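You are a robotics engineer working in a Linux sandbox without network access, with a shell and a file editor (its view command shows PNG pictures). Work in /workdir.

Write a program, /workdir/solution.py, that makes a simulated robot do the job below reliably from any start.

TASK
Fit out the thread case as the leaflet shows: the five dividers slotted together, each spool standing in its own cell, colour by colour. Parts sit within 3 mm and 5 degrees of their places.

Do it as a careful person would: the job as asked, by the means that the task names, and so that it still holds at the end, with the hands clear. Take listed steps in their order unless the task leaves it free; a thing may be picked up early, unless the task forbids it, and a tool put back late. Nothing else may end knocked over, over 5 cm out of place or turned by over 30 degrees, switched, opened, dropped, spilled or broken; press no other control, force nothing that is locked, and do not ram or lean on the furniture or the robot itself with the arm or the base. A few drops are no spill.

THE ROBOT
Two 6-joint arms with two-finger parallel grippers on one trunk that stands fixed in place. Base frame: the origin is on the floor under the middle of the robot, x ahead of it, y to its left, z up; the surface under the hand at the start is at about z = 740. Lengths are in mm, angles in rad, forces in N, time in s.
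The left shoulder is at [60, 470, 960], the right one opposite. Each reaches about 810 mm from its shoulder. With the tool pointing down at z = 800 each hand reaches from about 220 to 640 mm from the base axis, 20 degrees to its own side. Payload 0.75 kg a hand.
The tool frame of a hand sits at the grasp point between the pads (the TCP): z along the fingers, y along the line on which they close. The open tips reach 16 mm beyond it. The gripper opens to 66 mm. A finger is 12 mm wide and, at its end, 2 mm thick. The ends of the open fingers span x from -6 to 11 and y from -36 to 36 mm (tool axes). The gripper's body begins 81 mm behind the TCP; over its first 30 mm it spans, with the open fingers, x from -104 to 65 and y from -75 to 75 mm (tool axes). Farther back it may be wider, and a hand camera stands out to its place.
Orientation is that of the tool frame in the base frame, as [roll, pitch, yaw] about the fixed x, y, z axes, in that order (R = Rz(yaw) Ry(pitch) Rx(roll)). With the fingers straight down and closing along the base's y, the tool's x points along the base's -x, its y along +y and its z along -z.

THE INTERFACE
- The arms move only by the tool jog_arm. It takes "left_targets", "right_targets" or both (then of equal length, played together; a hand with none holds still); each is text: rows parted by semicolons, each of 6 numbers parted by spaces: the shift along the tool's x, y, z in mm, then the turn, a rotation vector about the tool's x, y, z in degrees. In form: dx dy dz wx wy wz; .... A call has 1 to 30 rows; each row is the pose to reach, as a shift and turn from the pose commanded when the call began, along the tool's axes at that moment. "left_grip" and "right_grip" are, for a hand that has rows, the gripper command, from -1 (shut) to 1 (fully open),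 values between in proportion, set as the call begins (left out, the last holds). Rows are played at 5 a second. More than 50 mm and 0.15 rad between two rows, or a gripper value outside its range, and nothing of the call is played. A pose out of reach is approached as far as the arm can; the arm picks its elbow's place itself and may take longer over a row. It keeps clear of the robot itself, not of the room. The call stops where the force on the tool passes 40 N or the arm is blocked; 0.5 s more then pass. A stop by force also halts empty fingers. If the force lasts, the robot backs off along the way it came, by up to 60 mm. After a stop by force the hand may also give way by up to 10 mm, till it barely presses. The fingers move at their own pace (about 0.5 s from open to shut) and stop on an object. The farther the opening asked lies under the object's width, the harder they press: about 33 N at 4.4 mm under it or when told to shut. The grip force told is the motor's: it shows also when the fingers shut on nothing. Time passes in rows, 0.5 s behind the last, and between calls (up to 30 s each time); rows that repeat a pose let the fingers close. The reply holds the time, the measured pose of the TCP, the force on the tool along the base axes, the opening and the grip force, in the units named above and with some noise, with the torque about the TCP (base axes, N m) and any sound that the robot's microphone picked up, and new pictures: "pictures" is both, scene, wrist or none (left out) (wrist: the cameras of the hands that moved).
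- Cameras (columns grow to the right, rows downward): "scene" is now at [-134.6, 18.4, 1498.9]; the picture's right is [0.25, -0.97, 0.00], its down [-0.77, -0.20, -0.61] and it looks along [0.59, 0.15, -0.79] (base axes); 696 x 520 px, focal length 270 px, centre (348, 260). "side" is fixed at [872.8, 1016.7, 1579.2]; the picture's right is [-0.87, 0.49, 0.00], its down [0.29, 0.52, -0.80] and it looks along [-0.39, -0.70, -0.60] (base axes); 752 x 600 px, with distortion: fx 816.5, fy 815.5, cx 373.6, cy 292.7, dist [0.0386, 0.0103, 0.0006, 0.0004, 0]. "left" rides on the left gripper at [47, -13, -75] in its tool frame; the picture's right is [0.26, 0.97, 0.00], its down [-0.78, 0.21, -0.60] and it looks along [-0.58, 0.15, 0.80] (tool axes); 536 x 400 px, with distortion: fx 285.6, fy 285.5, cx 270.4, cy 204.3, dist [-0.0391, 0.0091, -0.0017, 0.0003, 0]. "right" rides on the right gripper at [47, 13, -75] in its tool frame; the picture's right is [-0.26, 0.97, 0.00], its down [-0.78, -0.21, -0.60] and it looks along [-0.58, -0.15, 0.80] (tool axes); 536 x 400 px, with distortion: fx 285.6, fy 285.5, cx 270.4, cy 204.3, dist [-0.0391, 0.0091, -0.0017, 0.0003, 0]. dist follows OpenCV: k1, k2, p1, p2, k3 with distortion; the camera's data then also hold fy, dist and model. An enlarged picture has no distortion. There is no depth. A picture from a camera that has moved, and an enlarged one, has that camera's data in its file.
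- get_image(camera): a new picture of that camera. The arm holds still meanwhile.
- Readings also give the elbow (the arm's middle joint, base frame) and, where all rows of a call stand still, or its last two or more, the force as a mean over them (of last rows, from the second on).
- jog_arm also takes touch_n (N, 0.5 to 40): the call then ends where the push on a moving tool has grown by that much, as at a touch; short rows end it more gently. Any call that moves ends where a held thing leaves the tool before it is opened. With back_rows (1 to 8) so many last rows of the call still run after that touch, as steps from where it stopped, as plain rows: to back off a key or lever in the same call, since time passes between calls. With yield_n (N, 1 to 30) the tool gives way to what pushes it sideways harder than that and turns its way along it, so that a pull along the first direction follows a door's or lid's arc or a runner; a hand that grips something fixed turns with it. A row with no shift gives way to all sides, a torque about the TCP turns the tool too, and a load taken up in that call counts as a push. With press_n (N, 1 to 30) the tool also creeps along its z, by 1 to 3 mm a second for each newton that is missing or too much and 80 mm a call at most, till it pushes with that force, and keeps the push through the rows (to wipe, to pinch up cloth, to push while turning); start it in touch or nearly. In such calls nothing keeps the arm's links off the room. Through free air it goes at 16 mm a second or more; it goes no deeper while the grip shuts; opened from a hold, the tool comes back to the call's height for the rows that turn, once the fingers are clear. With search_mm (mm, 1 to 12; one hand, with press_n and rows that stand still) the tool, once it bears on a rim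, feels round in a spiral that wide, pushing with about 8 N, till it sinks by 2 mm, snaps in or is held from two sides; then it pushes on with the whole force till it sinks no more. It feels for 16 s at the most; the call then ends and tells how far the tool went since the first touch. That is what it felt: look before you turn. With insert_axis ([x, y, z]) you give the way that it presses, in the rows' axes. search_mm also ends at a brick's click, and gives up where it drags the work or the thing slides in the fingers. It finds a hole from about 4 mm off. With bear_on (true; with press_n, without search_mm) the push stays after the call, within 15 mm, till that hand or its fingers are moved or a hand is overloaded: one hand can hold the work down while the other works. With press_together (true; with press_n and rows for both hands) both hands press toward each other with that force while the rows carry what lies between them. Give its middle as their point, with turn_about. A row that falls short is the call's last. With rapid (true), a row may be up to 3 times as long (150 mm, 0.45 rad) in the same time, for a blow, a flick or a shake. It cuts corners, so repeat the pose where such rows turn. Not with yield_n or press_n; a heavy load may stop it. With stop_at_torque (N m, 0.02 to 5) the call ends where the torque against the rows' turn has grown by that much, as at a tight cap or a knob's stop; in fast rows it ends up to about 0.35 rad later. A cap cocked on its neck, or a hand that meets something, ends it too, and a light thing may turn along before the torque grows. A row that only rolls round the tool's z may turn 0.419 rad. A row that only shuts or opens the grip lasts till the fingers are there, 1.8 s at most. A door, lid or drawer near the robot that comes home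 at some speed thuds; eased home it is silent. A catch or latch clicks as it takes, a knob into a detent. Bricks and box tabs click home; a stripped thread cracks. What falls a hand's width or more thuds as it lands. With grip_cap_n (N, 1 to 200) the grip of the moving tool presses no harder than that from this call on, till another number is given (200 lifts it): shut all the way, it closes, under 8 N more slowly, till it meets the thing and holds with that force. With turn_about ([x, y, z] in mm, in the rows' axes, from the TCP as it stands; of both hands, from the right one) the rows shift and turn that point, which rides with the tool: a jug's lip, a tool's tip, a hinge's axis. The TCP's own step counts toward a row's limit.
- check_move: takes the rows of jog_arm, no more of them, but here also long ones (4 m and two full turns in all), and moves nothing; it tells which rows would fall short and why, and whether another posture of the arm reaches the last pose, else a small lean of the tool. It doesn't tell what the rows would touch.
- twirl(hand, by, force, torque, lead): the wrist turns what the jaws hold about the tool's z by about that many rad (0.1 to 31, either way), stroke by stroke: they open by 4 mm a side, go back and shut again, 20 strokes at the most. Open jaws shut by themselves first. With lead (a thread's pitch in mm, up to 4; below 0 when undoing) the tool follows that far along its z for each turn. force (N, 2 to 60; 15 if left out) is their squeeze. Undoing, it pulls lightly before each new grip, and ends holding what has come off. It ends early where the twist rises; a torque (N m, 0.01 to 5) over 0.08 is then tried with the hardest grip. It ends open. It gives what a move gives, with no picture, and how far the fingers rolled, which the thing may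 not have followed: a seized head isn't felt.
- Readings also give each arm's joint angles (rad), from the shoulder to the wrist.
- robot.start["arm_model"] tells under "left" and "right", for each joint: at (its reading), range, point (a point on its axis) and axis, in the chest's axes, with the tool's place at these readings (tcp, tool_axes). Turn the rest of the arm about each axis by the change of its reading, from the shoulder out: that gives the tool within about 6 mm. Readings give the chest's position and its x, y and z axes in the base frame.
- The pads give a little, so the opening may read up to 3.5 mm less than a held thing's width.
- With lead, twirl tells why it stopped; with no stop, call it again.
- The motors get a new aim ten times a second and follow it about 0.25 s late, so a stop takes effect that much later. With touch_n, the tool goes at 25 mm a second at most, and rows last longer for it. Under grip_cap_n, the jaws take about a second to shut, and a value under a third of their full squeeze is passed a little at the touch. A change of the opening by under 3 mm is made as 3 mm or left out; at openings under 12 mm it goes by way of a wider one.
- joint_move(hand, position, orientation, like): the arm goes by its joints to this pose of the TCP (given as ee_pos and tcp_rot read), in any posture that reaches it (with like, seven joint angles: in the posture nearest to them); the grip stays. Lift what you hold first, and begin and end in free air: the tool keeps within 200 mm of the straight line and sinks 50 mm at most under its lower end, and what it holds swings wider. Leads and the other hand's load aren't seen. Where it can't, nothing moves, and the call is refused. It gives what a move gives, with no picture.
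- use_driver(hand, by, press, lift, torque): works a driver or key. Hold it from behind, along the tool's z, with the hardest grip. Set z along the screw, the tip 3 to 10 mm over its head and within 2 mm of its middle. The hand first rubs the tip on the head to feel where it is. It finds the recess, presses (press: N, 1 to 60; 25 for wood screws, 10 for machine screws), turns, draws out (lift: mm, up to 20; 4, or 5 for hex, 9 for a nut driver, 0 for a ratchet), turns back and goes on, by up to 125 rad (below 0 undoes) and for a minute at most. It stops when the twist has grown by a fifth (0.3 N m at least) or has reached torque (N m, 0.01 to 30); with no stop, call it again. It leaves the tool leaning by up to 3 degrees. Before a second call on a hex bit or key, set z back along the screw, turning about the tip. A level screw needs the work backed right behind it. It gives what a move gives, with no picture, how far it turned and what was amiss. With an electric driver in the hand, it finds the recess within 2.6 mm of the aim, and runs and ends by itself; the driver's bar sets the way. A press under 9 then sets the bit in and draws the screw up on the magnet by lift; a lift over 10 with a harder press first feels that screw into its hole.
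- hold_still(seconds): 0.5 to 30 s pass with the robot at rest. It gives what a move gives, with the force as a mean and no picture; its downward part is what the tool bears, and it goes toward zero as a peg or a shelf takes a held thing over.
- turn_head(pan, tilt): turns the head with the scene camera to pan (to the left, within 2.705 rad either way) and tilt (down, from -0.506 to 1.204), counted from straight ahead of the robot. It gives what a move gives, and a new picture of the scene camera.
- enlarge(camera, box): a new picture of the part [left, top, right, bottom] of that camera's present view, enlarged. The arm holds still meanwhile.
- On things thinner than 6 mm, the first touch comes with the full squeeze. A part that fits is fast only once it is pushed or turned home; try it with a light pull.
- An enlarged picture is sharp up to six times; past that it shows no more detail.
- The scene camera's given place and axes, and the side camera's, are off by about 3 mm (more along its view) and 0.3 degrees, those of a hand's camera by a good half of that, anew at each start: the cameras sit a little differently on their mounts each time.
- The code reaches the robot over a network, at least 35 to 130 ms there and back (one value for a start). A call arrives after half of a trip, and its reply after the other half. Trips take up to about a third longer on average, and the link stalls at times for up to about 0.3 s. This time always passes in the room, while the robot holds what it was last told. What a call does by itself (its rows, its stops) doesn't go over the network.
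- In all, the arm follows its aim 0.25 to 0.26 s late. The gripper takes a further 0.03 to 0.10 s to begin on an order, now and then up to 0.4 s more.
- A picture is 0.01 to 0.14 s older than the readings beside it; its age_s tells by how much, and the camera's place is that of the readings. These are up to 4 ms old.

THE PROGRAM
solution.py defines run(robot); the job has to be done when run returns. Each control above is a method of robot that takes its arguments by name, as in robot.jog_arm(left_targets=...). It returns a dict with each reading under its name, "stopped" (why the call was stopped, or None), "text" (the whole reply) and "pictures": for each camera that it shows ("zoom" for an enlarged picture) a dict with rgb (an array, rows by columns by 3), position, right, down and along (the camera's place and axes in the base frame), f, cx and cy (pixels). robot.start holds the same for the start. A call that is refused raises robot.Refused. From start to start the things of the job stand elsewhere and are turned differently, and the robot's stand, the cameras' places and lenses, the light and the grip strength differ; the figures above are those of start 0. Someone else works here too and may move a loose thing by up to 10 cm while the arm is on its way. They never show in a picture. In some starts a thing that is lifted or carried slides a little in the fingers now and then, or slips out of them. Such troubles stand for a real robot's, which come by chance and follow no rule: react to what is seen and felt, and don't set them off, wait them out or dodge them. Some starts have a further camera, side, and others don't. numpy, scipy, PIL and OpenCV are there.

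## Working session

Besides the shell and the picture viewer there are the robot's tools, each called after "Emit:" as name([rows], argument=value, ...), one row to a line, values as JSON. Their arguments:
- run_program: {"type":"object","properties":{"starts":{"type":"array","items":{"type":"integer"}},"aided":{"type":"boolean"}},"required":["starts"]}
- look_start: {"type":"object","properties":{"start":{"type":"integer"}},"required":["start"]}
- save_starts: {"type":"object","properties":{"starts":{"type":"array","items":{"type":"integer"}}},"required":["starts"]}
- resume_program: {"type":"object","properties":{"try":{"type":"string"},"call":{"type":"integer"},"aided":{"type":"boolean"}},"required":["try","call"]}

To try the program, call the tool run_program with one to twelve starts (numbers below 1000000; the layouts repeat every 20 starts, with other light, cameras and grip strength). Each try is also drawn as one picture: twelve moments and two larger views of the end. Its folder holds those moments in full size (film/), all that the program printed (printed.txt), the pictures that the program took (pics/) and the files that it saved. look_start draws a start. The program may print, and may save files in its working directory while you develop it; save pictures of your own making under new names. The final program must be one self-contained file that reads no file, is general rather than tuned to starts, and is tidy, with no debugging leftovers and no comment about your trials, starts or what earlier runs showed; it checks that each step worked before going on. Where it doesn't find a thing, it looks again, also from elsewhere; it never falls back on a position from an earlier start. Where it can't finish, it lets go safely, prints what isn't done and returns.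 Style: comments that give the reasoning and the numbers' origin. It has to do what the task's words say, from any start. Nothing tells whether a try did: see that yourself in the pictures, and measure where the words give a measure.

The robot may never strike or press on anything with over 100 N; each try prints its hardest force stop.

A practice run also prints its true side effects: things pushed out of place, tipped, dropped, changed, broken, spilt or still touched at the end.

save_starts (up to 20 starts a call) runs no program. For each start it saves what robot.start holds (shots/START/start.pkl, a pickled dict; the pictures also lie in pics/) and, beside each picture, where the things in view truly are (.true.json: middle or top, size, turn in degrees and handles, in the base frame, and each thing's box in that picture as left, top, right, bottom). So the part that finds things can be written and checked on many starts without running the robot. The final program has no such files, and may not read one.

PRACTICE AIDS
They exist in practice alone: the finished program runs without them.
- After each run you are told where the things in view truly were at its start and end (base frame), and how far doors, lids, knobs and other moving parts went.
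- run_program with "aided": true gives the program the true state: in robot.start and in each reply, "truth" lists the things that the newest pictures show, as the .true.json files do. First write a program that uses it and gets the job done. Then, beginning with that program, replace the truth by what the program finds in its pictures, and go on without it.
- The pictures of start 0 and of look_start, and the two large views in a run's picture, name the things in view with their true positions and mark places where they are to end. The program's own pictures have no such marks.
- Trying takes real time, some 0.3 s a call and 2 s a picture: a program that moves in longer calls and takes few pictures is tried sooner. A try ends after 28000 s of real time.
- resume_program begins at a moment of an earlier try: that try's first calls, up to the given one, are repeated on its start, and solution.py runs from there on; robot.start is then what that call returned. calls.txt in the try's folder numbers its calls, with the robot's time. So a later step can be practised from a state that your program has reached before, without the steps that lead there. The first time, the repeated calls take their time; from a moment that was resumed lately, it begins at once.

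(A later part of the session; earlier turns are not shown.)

View /workdir/v/a.png

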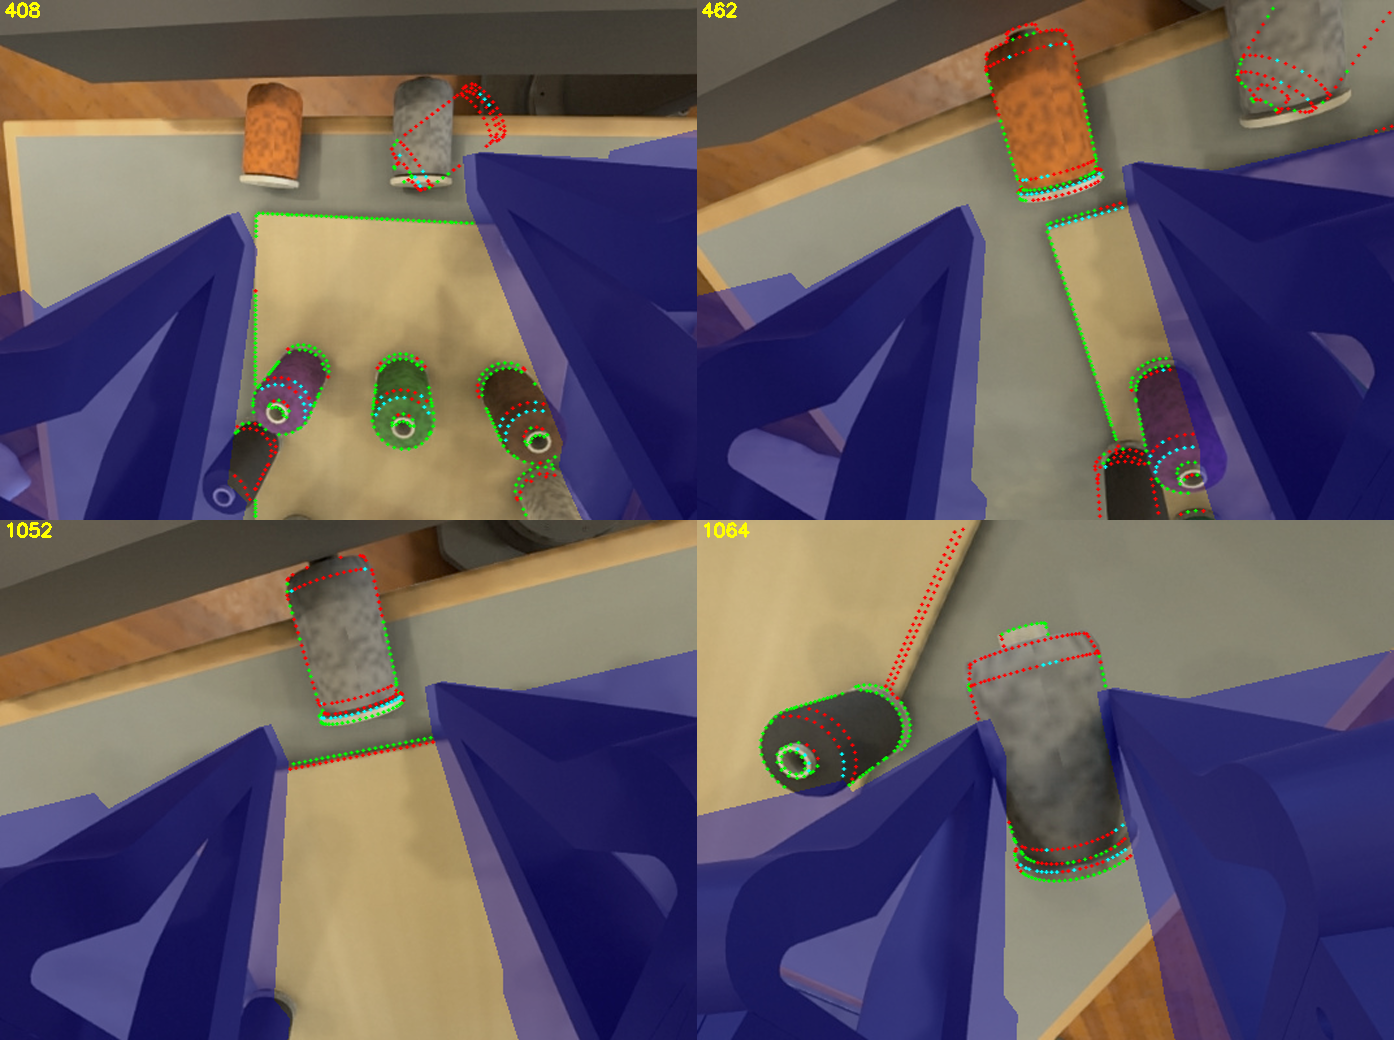

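```bash
cd /workdir && ls src dev && wc -l src/*.py && cat solution.py && cat build.sh
```

```text
dev:
__pycache__
basic.py
cal_004_start10.pkl
cal_004_start6.pkl
colstat.py
dry.py
ed.py
fmt.sh
harness.py
jplot.py
mc.py
mcd.py
mcs.py
mkrooms.py
o1
o2
plot.py
redo.py
resurvey.py
rooms.pkl
s1.py
s2.py
score.py
see.py
show.py
slots.py
smoke.py
sol.py
sol_014.py
t1.py
t2.py
t3.py
t4.py
t5.py
t6.py
t_arm.py
t_case.py
t_find.py
t_replay.py
util.py
why.py

src:
a_head.py
b_shapes.py
c_fit.py
c_gfind.py
d_arm.py
e_room.py
f_moves.py
g_job.py
h_job.py
    70 src/a_head.py
   227 src/b_shapes.py
   249 src/c_fit.py
    83 src/c_gfind.py
   264 src/d_arm.py
   313 src/e_room.py
   185 src/f_moves.py
   289 src/g_job.py
   220 src/h_job.py
  1900 total
import sys; sys.path.insert(0,'/workdir/dev')
from harness import go as run
#!/bin/sh
cd /workdir; cat src/*.py > dev/sol.py
```

```bash
cd /workdir && cat src/a_head.py src/b_shapes.py
```

```text
"""Fit out the thread case: slot in the five dividers, then stand the twelve spools in their cells."""

import collections
import contextlib
import functools
import itertools
import operator

import cv2
import numpy as np
from scipy.spatial.transform import Rotation

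cv2.setNumThreads(1)

# ---------------------------------------------------------------------------------------------
# Poses: 4 x 4 matrices in mm. A twist is a shift (mm) and a rotation vector (rad).
# ---------------------------------------------------------------------------------------------

X, Y, Z = np.eye(3)
DEG = np.pi / 180
inv, norm = np.linalg.inv, np.linalg.norm
by_score = operator.itemgetter(0)   # options are tuples that begin with their cost or merit


def unit(v):
    return v / np.maximum(norm(v, axis=-1, keepdims=True), 1e-12)


def frame(rot, pos):
    pose = np.eye(4)
    pose[:3, :3], pose[:3, 3] = rot, pos
    return pose


def shift(x=0.0, y=0.0, z=0.0):
    return frame(np.eye(3), (x, y, z))


def turn(vector):
    return frame(cv2.Rodrigues(np.asarray(vector, float))[0], 0)


def carry(pose, points):
    return np.asarray(points, float) @ pose[:3, :3].T + pose[:3, 3]


def twist_to(goal, pose):
    """The twist, in base axes and about the pose's own origin, that takes pose to goal."""
    spin = Rotation.from_matrix(goal[:3, :3] @ pose[:3, :3].T).as_rotvec()
    return np.r_[goal[:3, 3] - pose[:3, 3], spin]


def twisted(pose, twist, about=None):
    about = pose[:3, 3] if about is None else about
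    return shift(*(about + twist[:3])) @ turn(twist[3:]) @ shift(*-about) @ pose


def heading(vector):
    return np.arctan2(vector[1], vector[0])


def wrapped(angle):
    return (angle + np.pi) % (2 * np.pi) - np.pi


def lean(pose):
    """The angle between the pose's z axis and straight up."""
    return np.arccos(np.clip(pose[2, 2], -1, 1))


# ---------------------------------------------------------------------------------------------
# The parts: sizes and colours, measured in enlarged pictures of them.
# ---------------------------------------------------------------------------------------------

TABLE = 740.0                       # height of the table top, from the task
PITCH = 52.0                        # from cell to cell: 48 mm of cell and 4 mm of divider
RIM, FLOOR, FEET = 42.0, 12.0, 4.0  # heights in the case, above the table
INNER, OUTER = (102.0, 76.0), (114.0, 88.0)     # half sizes of the case
GROOVE = (5.0, 5.0)                 # width and depth
SPOOL_HEIGHT = 60.0

# A tone is (mean of the logs of R, G and B; log R/G; log G/B). Shade and exposure change only
# the first figure, and the cameras' casts move the other two by about 0.05.
TONES = {
    "table": (4.60, 0.02, 0.18), "board": (4.55, 0.18, 0.45), "felt": (3.70, 0.00, 0.30),
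    "oak": (4.25, 0.43, 0.62), "birch": (4.60, 0.22, 0.54), "core": (4.60, 0.10, 0.24),
    "bore": (3.90, 0.08, 0.20), "brass": (4.10, 0.35, 1.00), "baize": (3.50, -0.05, 0.38),
    "paper": (4.80, 0.08, 0.27), "ink": (4.10, 0.17, 0.39), "robot": (3.80, 0.05, 0.10),
    "red": (3.85, 1.12, 0.21), "orange": (4.15, 0.68, 1.00), "yellow": (4.28, 0.23, 1.37),
    "green": (3.92, -0.50, 0.90), "teal": (4.05, -0.90, 0.23), "blue": (4.00, -0.20, -0.44),
    "purple": (4.15, 0.55, -0.47), "pink": (4.45, 0.56, 0.03), "brown": (3.75, 0.35, 0.46),
    "white": (4.85, 0.06, 0.25), "grey": (4.38, 0.05, 0.19), "black": (3.40, 0.07, 0.20),
}
STUFF = {name: number for number, name in enumerate(TONES)}
TONE = np.array(list(TONES.values()), np.float32)
# Strong colours pale in shade and in glare, so they are allowed to stray farther.
TONE_SPREAD = np.c_[np.full(len(TONE), 0.55),
                    0.07 + 0.17 * abs(TONE[:, 1:] - TONE[0, 1:])].astype(np.float32)
SCATTER = np.random.default_rng(0).uniform(size=(400, 3))       # for sampling a volume


class Boxes:
    """A shape made of boxes along its own axes, each (stuff, x0, x1, y0, y1, z0, z1)."""

    def __init__(self, boxes, plain=()):
        self.stuff = np.array([STUFF[box[0]] for box in boxes])
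        spans = np.sort(np.array([box[1:] for box in boxes], np.float32).reshape(-1, 3, 2))
        self.low, self.high = spans[..., 0], spans[..., 1]
        self.half = (self.high.max(0) - self.low.min(0)) / 2
        self.middle, self.radius = self.low.min(0) + self.half, norm(self.half)
        self.edges = [(np.insert(corner, axis, span[axis, 0]), axis, np.ptp(span[axis]))
                      for span, box in zip(spans, boxes) if box[0] not in plain
                      for axis in range(3)
                      for corner in itertools.product(*np.delete(span, axis, 0))]

    def outline(self, eye, step):
        """Points about a step apart on all edges, and the edges' directions there."""
        start, axis, length = (np.array(column) for column in zip(*self.edges))
        count = np.maximum(np.round(length / step), 1).astype(int)
        edge = np.repeat(np.arange(len(count)), count)
        along = (np.arange(len(edge)) - (np.cumsum(count) - count)[edge] + 0.5) / count[edge]
        way = np.eye(3)[axis[edge]]
        return start[edge] + way * (along * length[edge])[:, None], way

    def cast(self, eye, rays):
        """For each ray the distance to the shape (inf if it misses), the stuff and the face."""
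        slope = np.ascontiguousarray(1 / np.where(rays == 0, 1e-9, rays).T, np.float32)[:, None]
        a, b = (np.ascontiguousarray((ends - eye).T, np.float32)[..., None] * slope
                for ends in (self.low, self.high))
        near = np.minimum(a, b)
        enter = near.max(0)
        enter[(enter > np.maximum(a, b).min(0)) | (enter < 0)] = np.inf
        ray, box = np.arange(len(rays)), enter.argmin(0)
        return enter[box, ray], self.stuff[box], near[:, box, ray].argmax(0)

    def inside(self, stuff):
        boxes = np.resize(np.flatnonzero(self.stuff == stuff), len(SCATTER))
        return self.low[boxes] + SCATTER * (self.high - self.low)[boxes]

    def distance(self, points):
        gap = np.maximum(self.low - points[:, None], points[:, None] - self.high)
        return (norm(np.maximum(gap, 0), axis=2) + np.minimum(gap.max(2), 0)).min(1)


class Drums:
    """A shape made of cone sections round its own z axis, each (stuff, z0, z1, r0, r1)."""

    def __init__(self, drums):
        self.stuff = np.array([STUFF[drum[0]] for drum in drums])
        self.drums = np.array([drum[1:] for drum in drums], float)
        self.half = np.array([self.drums[:, 2:].max()] * 2 + [self.drums[:, 1].max() / 2])
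        self.middle, self.radius = Z * self.half, norm(self.half[1:])

    def outline(self, eye, step):
        points, ways = [], []
        for z0, z1, r0, r1 in self.drums:
            for z, r in ((z0, r0), (z1, r1)):
                angle = np.linspace(0, 2 * np.pi, max(12, int(2 * np.pi * r / step)), False)
                points.append(np.c_[r * np.cos(angle), r * np.sin(angle), 0 * angle + z])
                ways.append(np.c_[-np.sin(angle), np.cos(angle), 0 * angle])
            # The two lines along which the line of sight grazes the mantle.
            graze = (r0 + (r1 - r0) * (eye[2] - z0) / (z1 - z0)) / max(norm(eye[:2]), 1e-6)
            for angle in heading(eye) + np.arccos([graze] * 2) * (1, -1) if abs(graze) < 1 else ():
                out = np.array([np.cos(angle), np.sin(angle), 0])
                line = (r1 - r0) * out + (z1 - z0) * Z
                count = max(1, round(norm(line) / step))
                points.append(r0 * out + z0 * Z + np.outer(np.arange(count) + 0.5, line / count))
                ways.append(np.tile(unit(line), (count, 1)))
        return np.vstack(points), np.vstack(ways)

    def cast(self, eye, rays):
        z0, z1, r0, r1 = self.drums.T
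        taper = (r1 - r0) / (z1 - z0)
        flat, rise = rays[:, :2], rays[:, 2:] + 1e-12
        at_eye = r0 + taper * (eye[2] - z0)
        square, cross, far = (flat ** 2).sum(1)[:, None], flat @ eye[:2, None], eye[:2] @ eye[:2]
        a, b = square - (taper * rise) ** 2, cross - at_eye * taper * rise
        root = b * b - a * (far - at_eye ** 2)
        mantle = (-b - np.sqrt(abs(root))) / a
        height = eye[2] + mantle * rise
        mantle[(root < 0) | (height < z0) | (height > z1)] = np.inf
        cap = (np.where(rise < 0, z1, z0) - eye[2]) / rise
        cap[far + 2 * cap * cross + cap ** 2 * square > np.where(rise < 0, r1, r0) ** 2] = np.inf
        both = np.c_[mantle, cap]
        both[both < 0] = np.inf
        face = both.argmin(1)
        return both[np.arange(len(rays)), face], self.stuff[face % len(z0)], face

    def inside(self, stuff):
        drums = self.drums[self.stuff == stuff]
        size = drums[:, 2:].max() * np.sqrt(2)
        return (SCATTER - (0.5, 0.5, 0)) * (size, size, np.ptp(drums[:, :2])) + Z * drums[0, 0]

    def distance(self, points):
        z0, z1, r0, r1 = self.drums.T
        out = norm(points[:, :2], axis=1)[:, None] - np.maximum(r0, r1)
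        over = np.maximum(z0 - points[:, 2:], points[:, 2:] - z1)
        outside = np.hypot(np.maximum(out, 0), np.maximum(over, 0))
        return (outside + np.minimum(np.maximum(out, over), 0)).min(1)


def between(half, cuts, width):
    """The pieces that are left of -half..half after slots of that width are cut out."""
    ends = [-half, *(cut + side * width / 2 for cut in cuts for side in (-1, 1)), half]
    return zip(ends[::2], ends[1::2])


SHORT_AT, LONG_AT = (-PITCH, 0.0, PITCH), (-PITCH / 2, PITCH / 2)


def case_shape():
    """Origin on the table under its middle, x along the long side, the knob towards -y."""
    (ix, iy), (ox, oy), (width, depth) = INNER, OUTER, GROOVE
    boxes = [("felt", -ix - depth, ix + depth, -iy - depth, iy + depth, FEET + 1, FLOOR),
             ("brass", -9, 9, -oy, -oy - 18, 15, 33)]
    for s in (-1, 1):
        boxes += [("oak", -ox, ox, s * (iy + depth), s * oy, FEET, RIM),
                  ("oak", s * (ix + depth), s * ox, -oy, oy, FEET, RIM)]
        boxes += [("oak", a, b, s * iy, s * (iy + depth), FLOOR, RIM)
                  for a, b in between(ix + depth, SHORT_AT, width)]
        boxes += [("oak", s * ix, s * (ix + depth), a, b, FLOOR, RIM)
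                  for a, b in between(iy, LONG_AT, width)]
    return Boxes(boxes, plain=("brass",))


def divider_shape(long):
    """Origin in the middle, x along it, z up. Long ones are notched above, short ones below."""
    half, cuts, up = (106.5, SHORT_AT, 15) if long else (80.5, LONG_AT, -15)
    return Boxes([("birch", -half, half, -2, 2, -up, 0)]
                 + [("birch", a, b, -2, 2, 0, up) for a, b in between(half, cuts, GROOVE[0])])


RACK_AT = (-72.0, 72.0, -36.0, 0.0, 36.0)       # the rack's slots: two long ones, three short ones
PLANK = 8.0                                     # thickness of the rack's base and of the board
COMB = 18.0                                     # height of the rack's two slotted bars


def rack_shape():
    """Origin in the middle of the underside, x along the dividers."""
    return Boxes([("birch", -124.8, 124.8, -94.8, 94.8, 0, PLANK - 0.5),
                  ("baize", -118.8, 118.8, -88.8, 88.8, 1, PLANK)]
                 + [("oak", x - 5, x + 5, a, b, PLANK, COMB) for x in (-58, 58)
                    for a, b in between(84.5, sorted(RACK_AT), 5)])


def board_shape():
    return Boxes([("board", -140, 140, -104, 104, 0, PLANK)])


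LEANING = shift(z=5) @ turn(Y * 30 * DEG)       # how the leaflet stands on its foot


def leaflet_shape():
    """An A3 card, origin in the middle of its lower edge, with its eight drawings as patches."""
    drawings = [(-151, 69, 46, 36), (-50, 72, 40, 26), (52, 59, 40, 26), (153, 59, 40, 26)]
    drawings += [(y, 191, 40, 26) for y in (-151, -50, 52, 153)]
    return Boxes([("paper", 0, 8, -212, 212, -2, 303)]
                 + [("ink", -0.1, 1, y - w, y + w, z - h, z + h) for y, z, w, h in drawings],
                 plain=("ink",))


def spool_shape(colour):
    """Origin in the middle of the foot, z up: flange, thread, shoulder, tube and its bore."""
    return Drums([("core", 0, 2.5, 18, 18), (colour, 3.5, 8, 15.8, 16.8), (colour, 8, 50, 16.8, 16.8),
                  (colour, 50, 55, 16.8, 15), ("core", 55, SPOOL_HEIGHT, 5.7, 5.7),
                  ("bore", 59.9, SPOOL_HEIGHT + 0.01, 4.2, 4.2)])


LYING = shift(-SPOOL_HEIGHT / 2, 0, 18) @ turn(Y * 91.4 * DEG)    # on its flange and its shoulder
HALF_TURN = turn(Z * np.pi)


class Body:
    def __init__(self, name, shape, pose=None, on=None):
        self.name, self.shape, self.pose = name, shape, pose
        self.on = on                # the body or arm that carries it; None for the table
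        self.slot = None            # once it is seated: its pose in the case
        self.source = None          # where it was last picked up
        self.missed = 0             # how often a hand has come for it in vain

    @property
    def middle(self):
        return carry(self.pose, self.shape.middle)

    def distance(self, points):
        return self.shape.distance(carry(inv(self.pose), np.atleast_2d(points)))

    def upended(self, pose):
        return pose @ twisted(np.eye(4), np.r_[0, 0, 0, Y * np.pi], self.shape.middle)


# The deck that the arms stand on; it juts out over the table's edge.
DECK = Body("deck", Boxes([("robot", -300, 181, -640, 640, 788, 834)]
                         + [("robot", -30, 150, y - 90, y + 90, 834, 1000) for y in (-470, 470)]),
            np.eye(4))
```

```bash
cd /workdir && cat src/c_fit.py
```

```text
# ---------------------------------------------------------------------------------------------
# Measuring: the parts' edges are drawn into the pictures and moved until they meet the real ones.
# ---------------------------------------------------------------------------------------------

def tones(rgb):
    r, g, b = np.moveaxis(np.log(rgb + np.float32(6)), -1, 0)     # 6: above the cameras' grain
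    return np.stack([(r + g + b) / 3, r - g, g - b], -1)


def likeness(tone, stuff):
    """0..1: how well tones pass for that stuff; long-tailed, since shadows are tinted."""
    expected = TONE[stuff]
    off = tone - expected
    # The 6 that is added before the log makes a colour paler in deep shade.
    pale = (1 - 6 * np.exp(-tone[..., :1])) / (1 - 6 * np.exp(-expected[..., :1]))
    off[..., 1:] += expected[..., 1:] * (1 - pale)
    off[..., 0] = np.maximum(off[..., 0], 0.5 * off[..., 0] - 0.3)     # shade can be deep
    return (1 + ((off / TONE_SPREAD[stuff]) ** 2).sum(-1) / 8) ** -3


class Picture:
    def __init__(self, data, balance=1.0):
        self.rgb = np.asarray(data["rgb"], np.float32) * np.float32(balance)
        self.size = np.array(self.rgb.shape[1::-1])
        self.focal = np.array([data["f"], data.get("fy", data["f"])])
        self.centre = np.array([data["cx"], data["cy"]]) - 0.5     # the data count from a corner
        self.dist = np.array(data.get("dist", np.zeros(5)), float)
        u, _, v = np.linalg.svd(np.c_[data["right"], data["down"], data["along"]])
        self.pose = frame(u @ v, data["position"])
        self.hidden = np.zeros(self.rgb.shape[:2], np.uint8)      # where the robot is in the way

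    def project(self, points):
        """The pixels of points in the base frame, and their depths."""
        local = (np.atleast_2d(points) - self.pose[:3, 3]) @ self.pose[:3, :3]
        x, y = (local[:, :2] / np.maximum(local[:, 2:], 1)).T
        k1, k2, p1, p2, k3 = self.dist
        r2 = np.minimum(x * x + y * y, 2)
        gain = 1 + r2 * (k1 + r2 * (k2 + r2 * k3)) + 2 * np.clip(p1 * y + p2 * x, -0.01, 0.01)
        return np.c_[x * gain + p2 * r2, y * gain + p1 * r2] * self.focal + self.centre, local[:, 2]

    def rays(self, pixels):
        flat = (np.reshape(pixels, (-1, 1, 2)) - self.centre) / self.focal
        flat = cv2.undistortPoints(flat, np.eye(3), self.dist)[:, 0]
        return unit(np.c_[flat, np.ones(len(flat))]) @ self.pose[:3, :3].T

    def shows(self, pixels):
        cell = np.clip(np.round(pixels), 0, self.size - 1).astype(int)
        inside = ((pixels > 1) & (pixels < self.size - 2)).all(-1)
        return inside & (self.hidden[cell[..., 1], cell[..., 0]] == 0)

    def colours(self, pixels):
        return cv2.remap(self.rgb, pixels.astype(np.float32), None, cv2.INTER_LINEAR,
                         borderMode=cv2.BORDER_REPLICATE)

    def balance(self):
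        """The gains that take out the camera's cast, by giving the table its known tone."""
        tone = tones(cv2.blur(self.rgb, (5, 5))[self.hidden == 0]) - TONE[STUFF["table"]]
        table = tone[(abs(tone) < (0.5, 0.14, 0.14)).all(1)]
        light, red, yellow = np.median(table, 0) if len(table) > 5000 else (0, 0, 0)
        return np.exp(-np.array([red, 0, -yellow]) + (red - yellow) / 3 - light)

    def hide(self, corners):
        """Leave out what lies behind the convex hull of these points."""
        pixels, depth = self.project(corners)
        if (depth > 1).sum() > 2:
            hull = cv2.convexHull(np.clip(pixels[depth > 1], -9000, 9000).astype(np.int32))
            cv2.fillConvexPoly(self.hidden, hull, 1)


def cast(bodies, eye, rays):
    """What each ray meets first: distance, stuff, and a number for the face (-1: the table)."""
    distance = np.full(len(rays), np.inf)
    stuff, face = np.full(len(rays), STUFF["table"]), np.full(len(rays), -1)
    for number, body in enumerate(bodies):
        middle = body.middle - eye
        near = np.flatnonzero(middle @ middle - (rays @ middle) ** 2 < body.shape.radius ** 2)
        if len(near):
            hit = body.shape.cast(carry(inv(body.pose), eye), rays[near] @ body.pose[:3, :3])
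            first = hit[0] < distance[near]
            near = near[first]
            distance[near], stuff[near] = hit[0][first], hit[1][first]
            face[near] = hit[2][first] + 100 * number
    return distance, stuff, face


class Edges:
    """Points on the edges of a body that a picture should show, each with the places across
    the edge where the picture has a step between the two colours that are to be expected."""

    CHOICES = 4

    def __init__(self, picture, body, bodies, reach, spacing):
        self.picture, self.body = picture, body
        self.count = 0
        eye = picture.pose[:3, 3]
        step = spacing * max(norm(body.middle - eye) - body.shape.radius / 2, 70) / picture.focal[0]
        local, ways = body.shape.outline(carry(inv(body.pose), eye), step)
        points = carry(body.pose, local)
        pixels, depth = picture.project(points)
        keep = np.flatnonzero(picture.shows(pixels) & (depth > 30))
        sight = points[keep] - eye
        keep = keep[cast(bodies, eye, unit(sight))[0] > norm(sight, axis=1) - 1]
        if not len(keep):
            return
        along = picture.project(carry(body.pose, local[keep] + 0.1 * ways[keep]))[0] - pixels[keep]
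        across = unit(along)[:, ::-1] * (1, -1)
        # Edges seen end on, or shared by two boxes, would count many times over.
        slant = np.round(heading(across.T) / (np.pi / 4)).astype(int) % 4
        cell = (pixels[keep] / (0.7 * spacing)).astype(int)
        sides = pixels[keep, None] + across[:, None] * np.array([-2.5, -0.4, 0.4, 2.5])[:, None]
        _, stuff, face = (a.reshape(-1, 4) for a in cast(bodies, eye, picture.rays(sides)))
        crease = stuff[:, 1] == stuff[:, 2]
        good = (stuff[:, 0] == stuff[:, 1]) & (stuff[:, 2] == stuff[:, 3])
        good &= ~crease | ((face[:, 1] != face[:, 2]) & (face[:, 0] == face[:, 1])
                           & (face[:, 2] == face[:, 3]) & (reach < 2))
        good &= (stuff != STUFF["brass"]).all(1) & picture.shows(sides).all(1)
        good = np.flatnonzero(good)
        good = good[np.unique(((cell[:, 0] * 1000 + cell[:, 1]) * 4 + slant)[good], return_index=True)[1]]
        keep, self.count = keep[good], len(good)
        if self.count:
            self.local, self.pixels, self.across = local[keep], pixels[keep], across[good]
            self.crease = crease[good]
            self.reach = np.clip(reach * picture.focal[0] / depth[keep], 2.5, 90)
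            self.search(stuff[good, 1, None], stuff[good, 2, None])

    def search(self, before, behind):
        half = int(self.reach.max()) + 4
        offsets = np.arange(-half, half + 1)
        line = self.pixels[:, None] + self.across[:, None] * offsets[:, None]
        aside = self.across[:, None, ::-1] * (1.2, -1.2)
        rgb = sum(self.picture.colours(line + k * aside) for k in (-1, 0, 1)) / 3
        self.faint = self.crease | (rgb[:, half - 3:half + 4].mean(2).max(1) < 28)
        slope = norm(rgb[:, 2:] - rgb[:, :-2], axis=2)
        left, mid, right = slope[:, :-2], slope[:, 1:-1], slope[:, 2:]
        seen = self.picture.shows(line)
        peak = (mid >= left) & (mid > right) & (mid > 2 + 0.01 * rgb[:, 2:-2].sum(2)) & seen[:, :-4] & seen[:, 4:]
        row, at = np.nonzero(peak & (abs(offsets[2:-2]) <= self.reach[:, None]))
        # The colours are taken 2 and 4 pixels off, since some cameras draw a rim round each edge.
        a, b = (tones(rgb[row, np.clip(at + 2 + np.c_[[2, 4]] * side, 0, 2 * half)]) for side in (-1, 1))
        before, behind = before[row, 0], behind[row, 0]
        a_fits, b_fits = likeness(a, before), likeness(b, behind)
        # A shadow's edge has the same stuff on both sides, and a wrong edge has them swapped.
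        rivals = (a_fits + likeness(a, behind)) * (b_fits + likeness(b, before))
        score = np.where(before == behind, 0.5, a_fits * b_fits / rivals) * (a_fits * b_fits) ** 0.25
        weight = np.zeros(mid.shape)
        weight[row, at] = score.max(0) * (1 - np.exp(-((a - b)[0] ** 2).sum(1) / 0.2 ** 2))
        place = offsets[2:-2] + 0.5 * (right - left) / np.maximum(2 * mid - left - right, 1e-3)
        best = np.argsort(-weight, axis=1)[:, :self.CHOICES]
        self.weight = np.take_along_axis(weight, best, 1)
        self.place = np.where(self.weight > 0, np.take_along_axis(place, best, 1), 0)

    def slopes(self, freedoms):
        """How many pixels each point moves across its edge for a unit of each freedom."""
        points = carry(self.body.pose, self.local)
        here = self.picture.project(points)[0]
        pull = np.stack([((self.picture.project(points + 0.01 * axis)[0] - here)
                          * self.across).sum(1) / 0.01 for axis in (X, Y, Z)], 1)
        return np.hstack([((self.body in f.things) - (self.picture in f.things))
                          * np.c_[pull, np.cross(points - f.about, pull)] @ f.basis
                          for f in freedoms])


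class Freedom:
    """Bodies and pictures that may move as one. Each column of basis is a twist about a point,
    by one standard deviation."""

    def __init__(self, things, about, basis):
        self.things, self.about, self.basis = things, np.array(about), basis
        self.moved, self.spread = np.zeros(6), None     # a fit's twist and its covariance


def leeway(things, mm, degrees, axes=np.eye(3)):
    """A freedom of so many mm along and degrees about axes through the first thing's origin."""
    spread = np.r_[np.broadcast_to(mm, 3), np.broadcast_to(degrees, 3) * DEG]
    return Freedom(things, things[0].pose[:3, 3], (np.kron(np.eye(2), axes) * spread)[:, spread > 0])


def sliding(things, mm, degrees):
    return leeway(things, (mm, mm, 0), (0, 0, degrees))


class Fit:
    """Moves things within their freedoms until the bodies' edges lie on those in the pictures.
    looks pairs each picture with the bodies to look for in it; bodies are all that may be in
    the way or behind; reach is how far (mm) an edge may be from where it is expected."""

    def __init__(self, looks, bodies, freedoms, reach, guesses=1):
        sizes = [f.basis.shape[1] for f in freedoms]
        parts = [slice(end - size, end) for size, end in zip(sizes, np.cumsum(sizes))]
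        self.moved, self.edges = np.zeros(sum(sizes)), []
        spread = np.eye(sum(sizes))
        reaches = [reach / 2.5 ** k for k in range(6) if reach / 2.5 ** k > 1.5] + [1.0]
        for reach in reaches:
            spacing = 9 if reach > 4 else 5
            self.edges = [edges for picture, wanted in looks for body in wanted
                          if (edges := Edges(picture, body, bodies, reach, spacing)).count]
            if not self.edges:
                break
            step, spread = self.solve(freedoms, guesses if reach == reaches[0] else 1)
            self.moved += step
            for freedom, part in zip(freedoms, parts):
                twist = freedom.basis @ step[part]
                for thing in freedom.things:
                    thing.pose = twisted(thing.pose, twist, freedom.about)
                freedom.about += twist[:3]
                freedom.moved += twist
        for freedom, part in zip(freedoms, parts):
            freedom.spread = freedom.basis @ spread[part, part] @ freedom.basis.T

    def solve(self, freedoms, guesses):
        """Weighted least squares with soft matches that are drawn in step by step."""
        slopes = np.vstack([edges.slopes(freedoms) for edges in self.edges])
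        place, weight, reach = (np.concatenate([getattr(edges, name) for edges in self.edges])
                                for name in ("place", "weight", "reach"))
        size = slopes.shape[1]

        def match(step, blur):
            share = weight * np.exp(-0.5 * ((place - (slopes @ step)[:, None]) / blur[:, None]) ** 2)
            total = share.sum(1)
            return (share * place).sum(1) / (total + 1e-12), total / (total + 0.08)

        starts = np.random.default_rng(0).normal(size=(guesses, size))
        starts *= 0.4 / np.sqrt(((slopes @ starts.T / reach[:, None]) ** 2).mean() + 0.16)
        starts[0] = 0
        found = []
        for step in starts:
            for part in (0.5, 0.35, 0.25, 0.2, 0.15, 0.12, 0.1, 0.1)[2 * bool(step.any()):]:
                blur = np.maximum(reach * part, 0.7)
                aim, trust = match(step, blur)
                # Neighbouring points share their errors: about six count as one.
                rows = slopes.T * (trust / (6 * blur ** 2))
                spread = inv(rows @ slopes + np.eye(size))
                step = spread @ (rows @ aim - self.moved)
            found.append((trust.sum() - ((self.moved + step) ** 2).sum(), step, spread, trust))
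        _, step, spread, trust = max(found, key=by_score)
        ends = np.cumsum([edges.count for edges in self.edges])
        for edges, part in zip(self.edges, np.split(trust, ends)):
            edges.met = part > 0.4
        return step, spread

    def support(self, body=None, picture=None, credit=0):
        """The share of the expected outline that was found, and the number of points found. With
        a credit of some points, what is all but hidden passes for found."""
        met = [edges.met[edges.met & ~edges.crease | ~edges.faint] for edges in self.edges
               if body in (None, edges.body) and picture in (None, edges.picture)]
        met = np.concatenate(met + [[]])
        return (met.sum() + credit) / (len(met) + credit + 3), int(met.sum())
```

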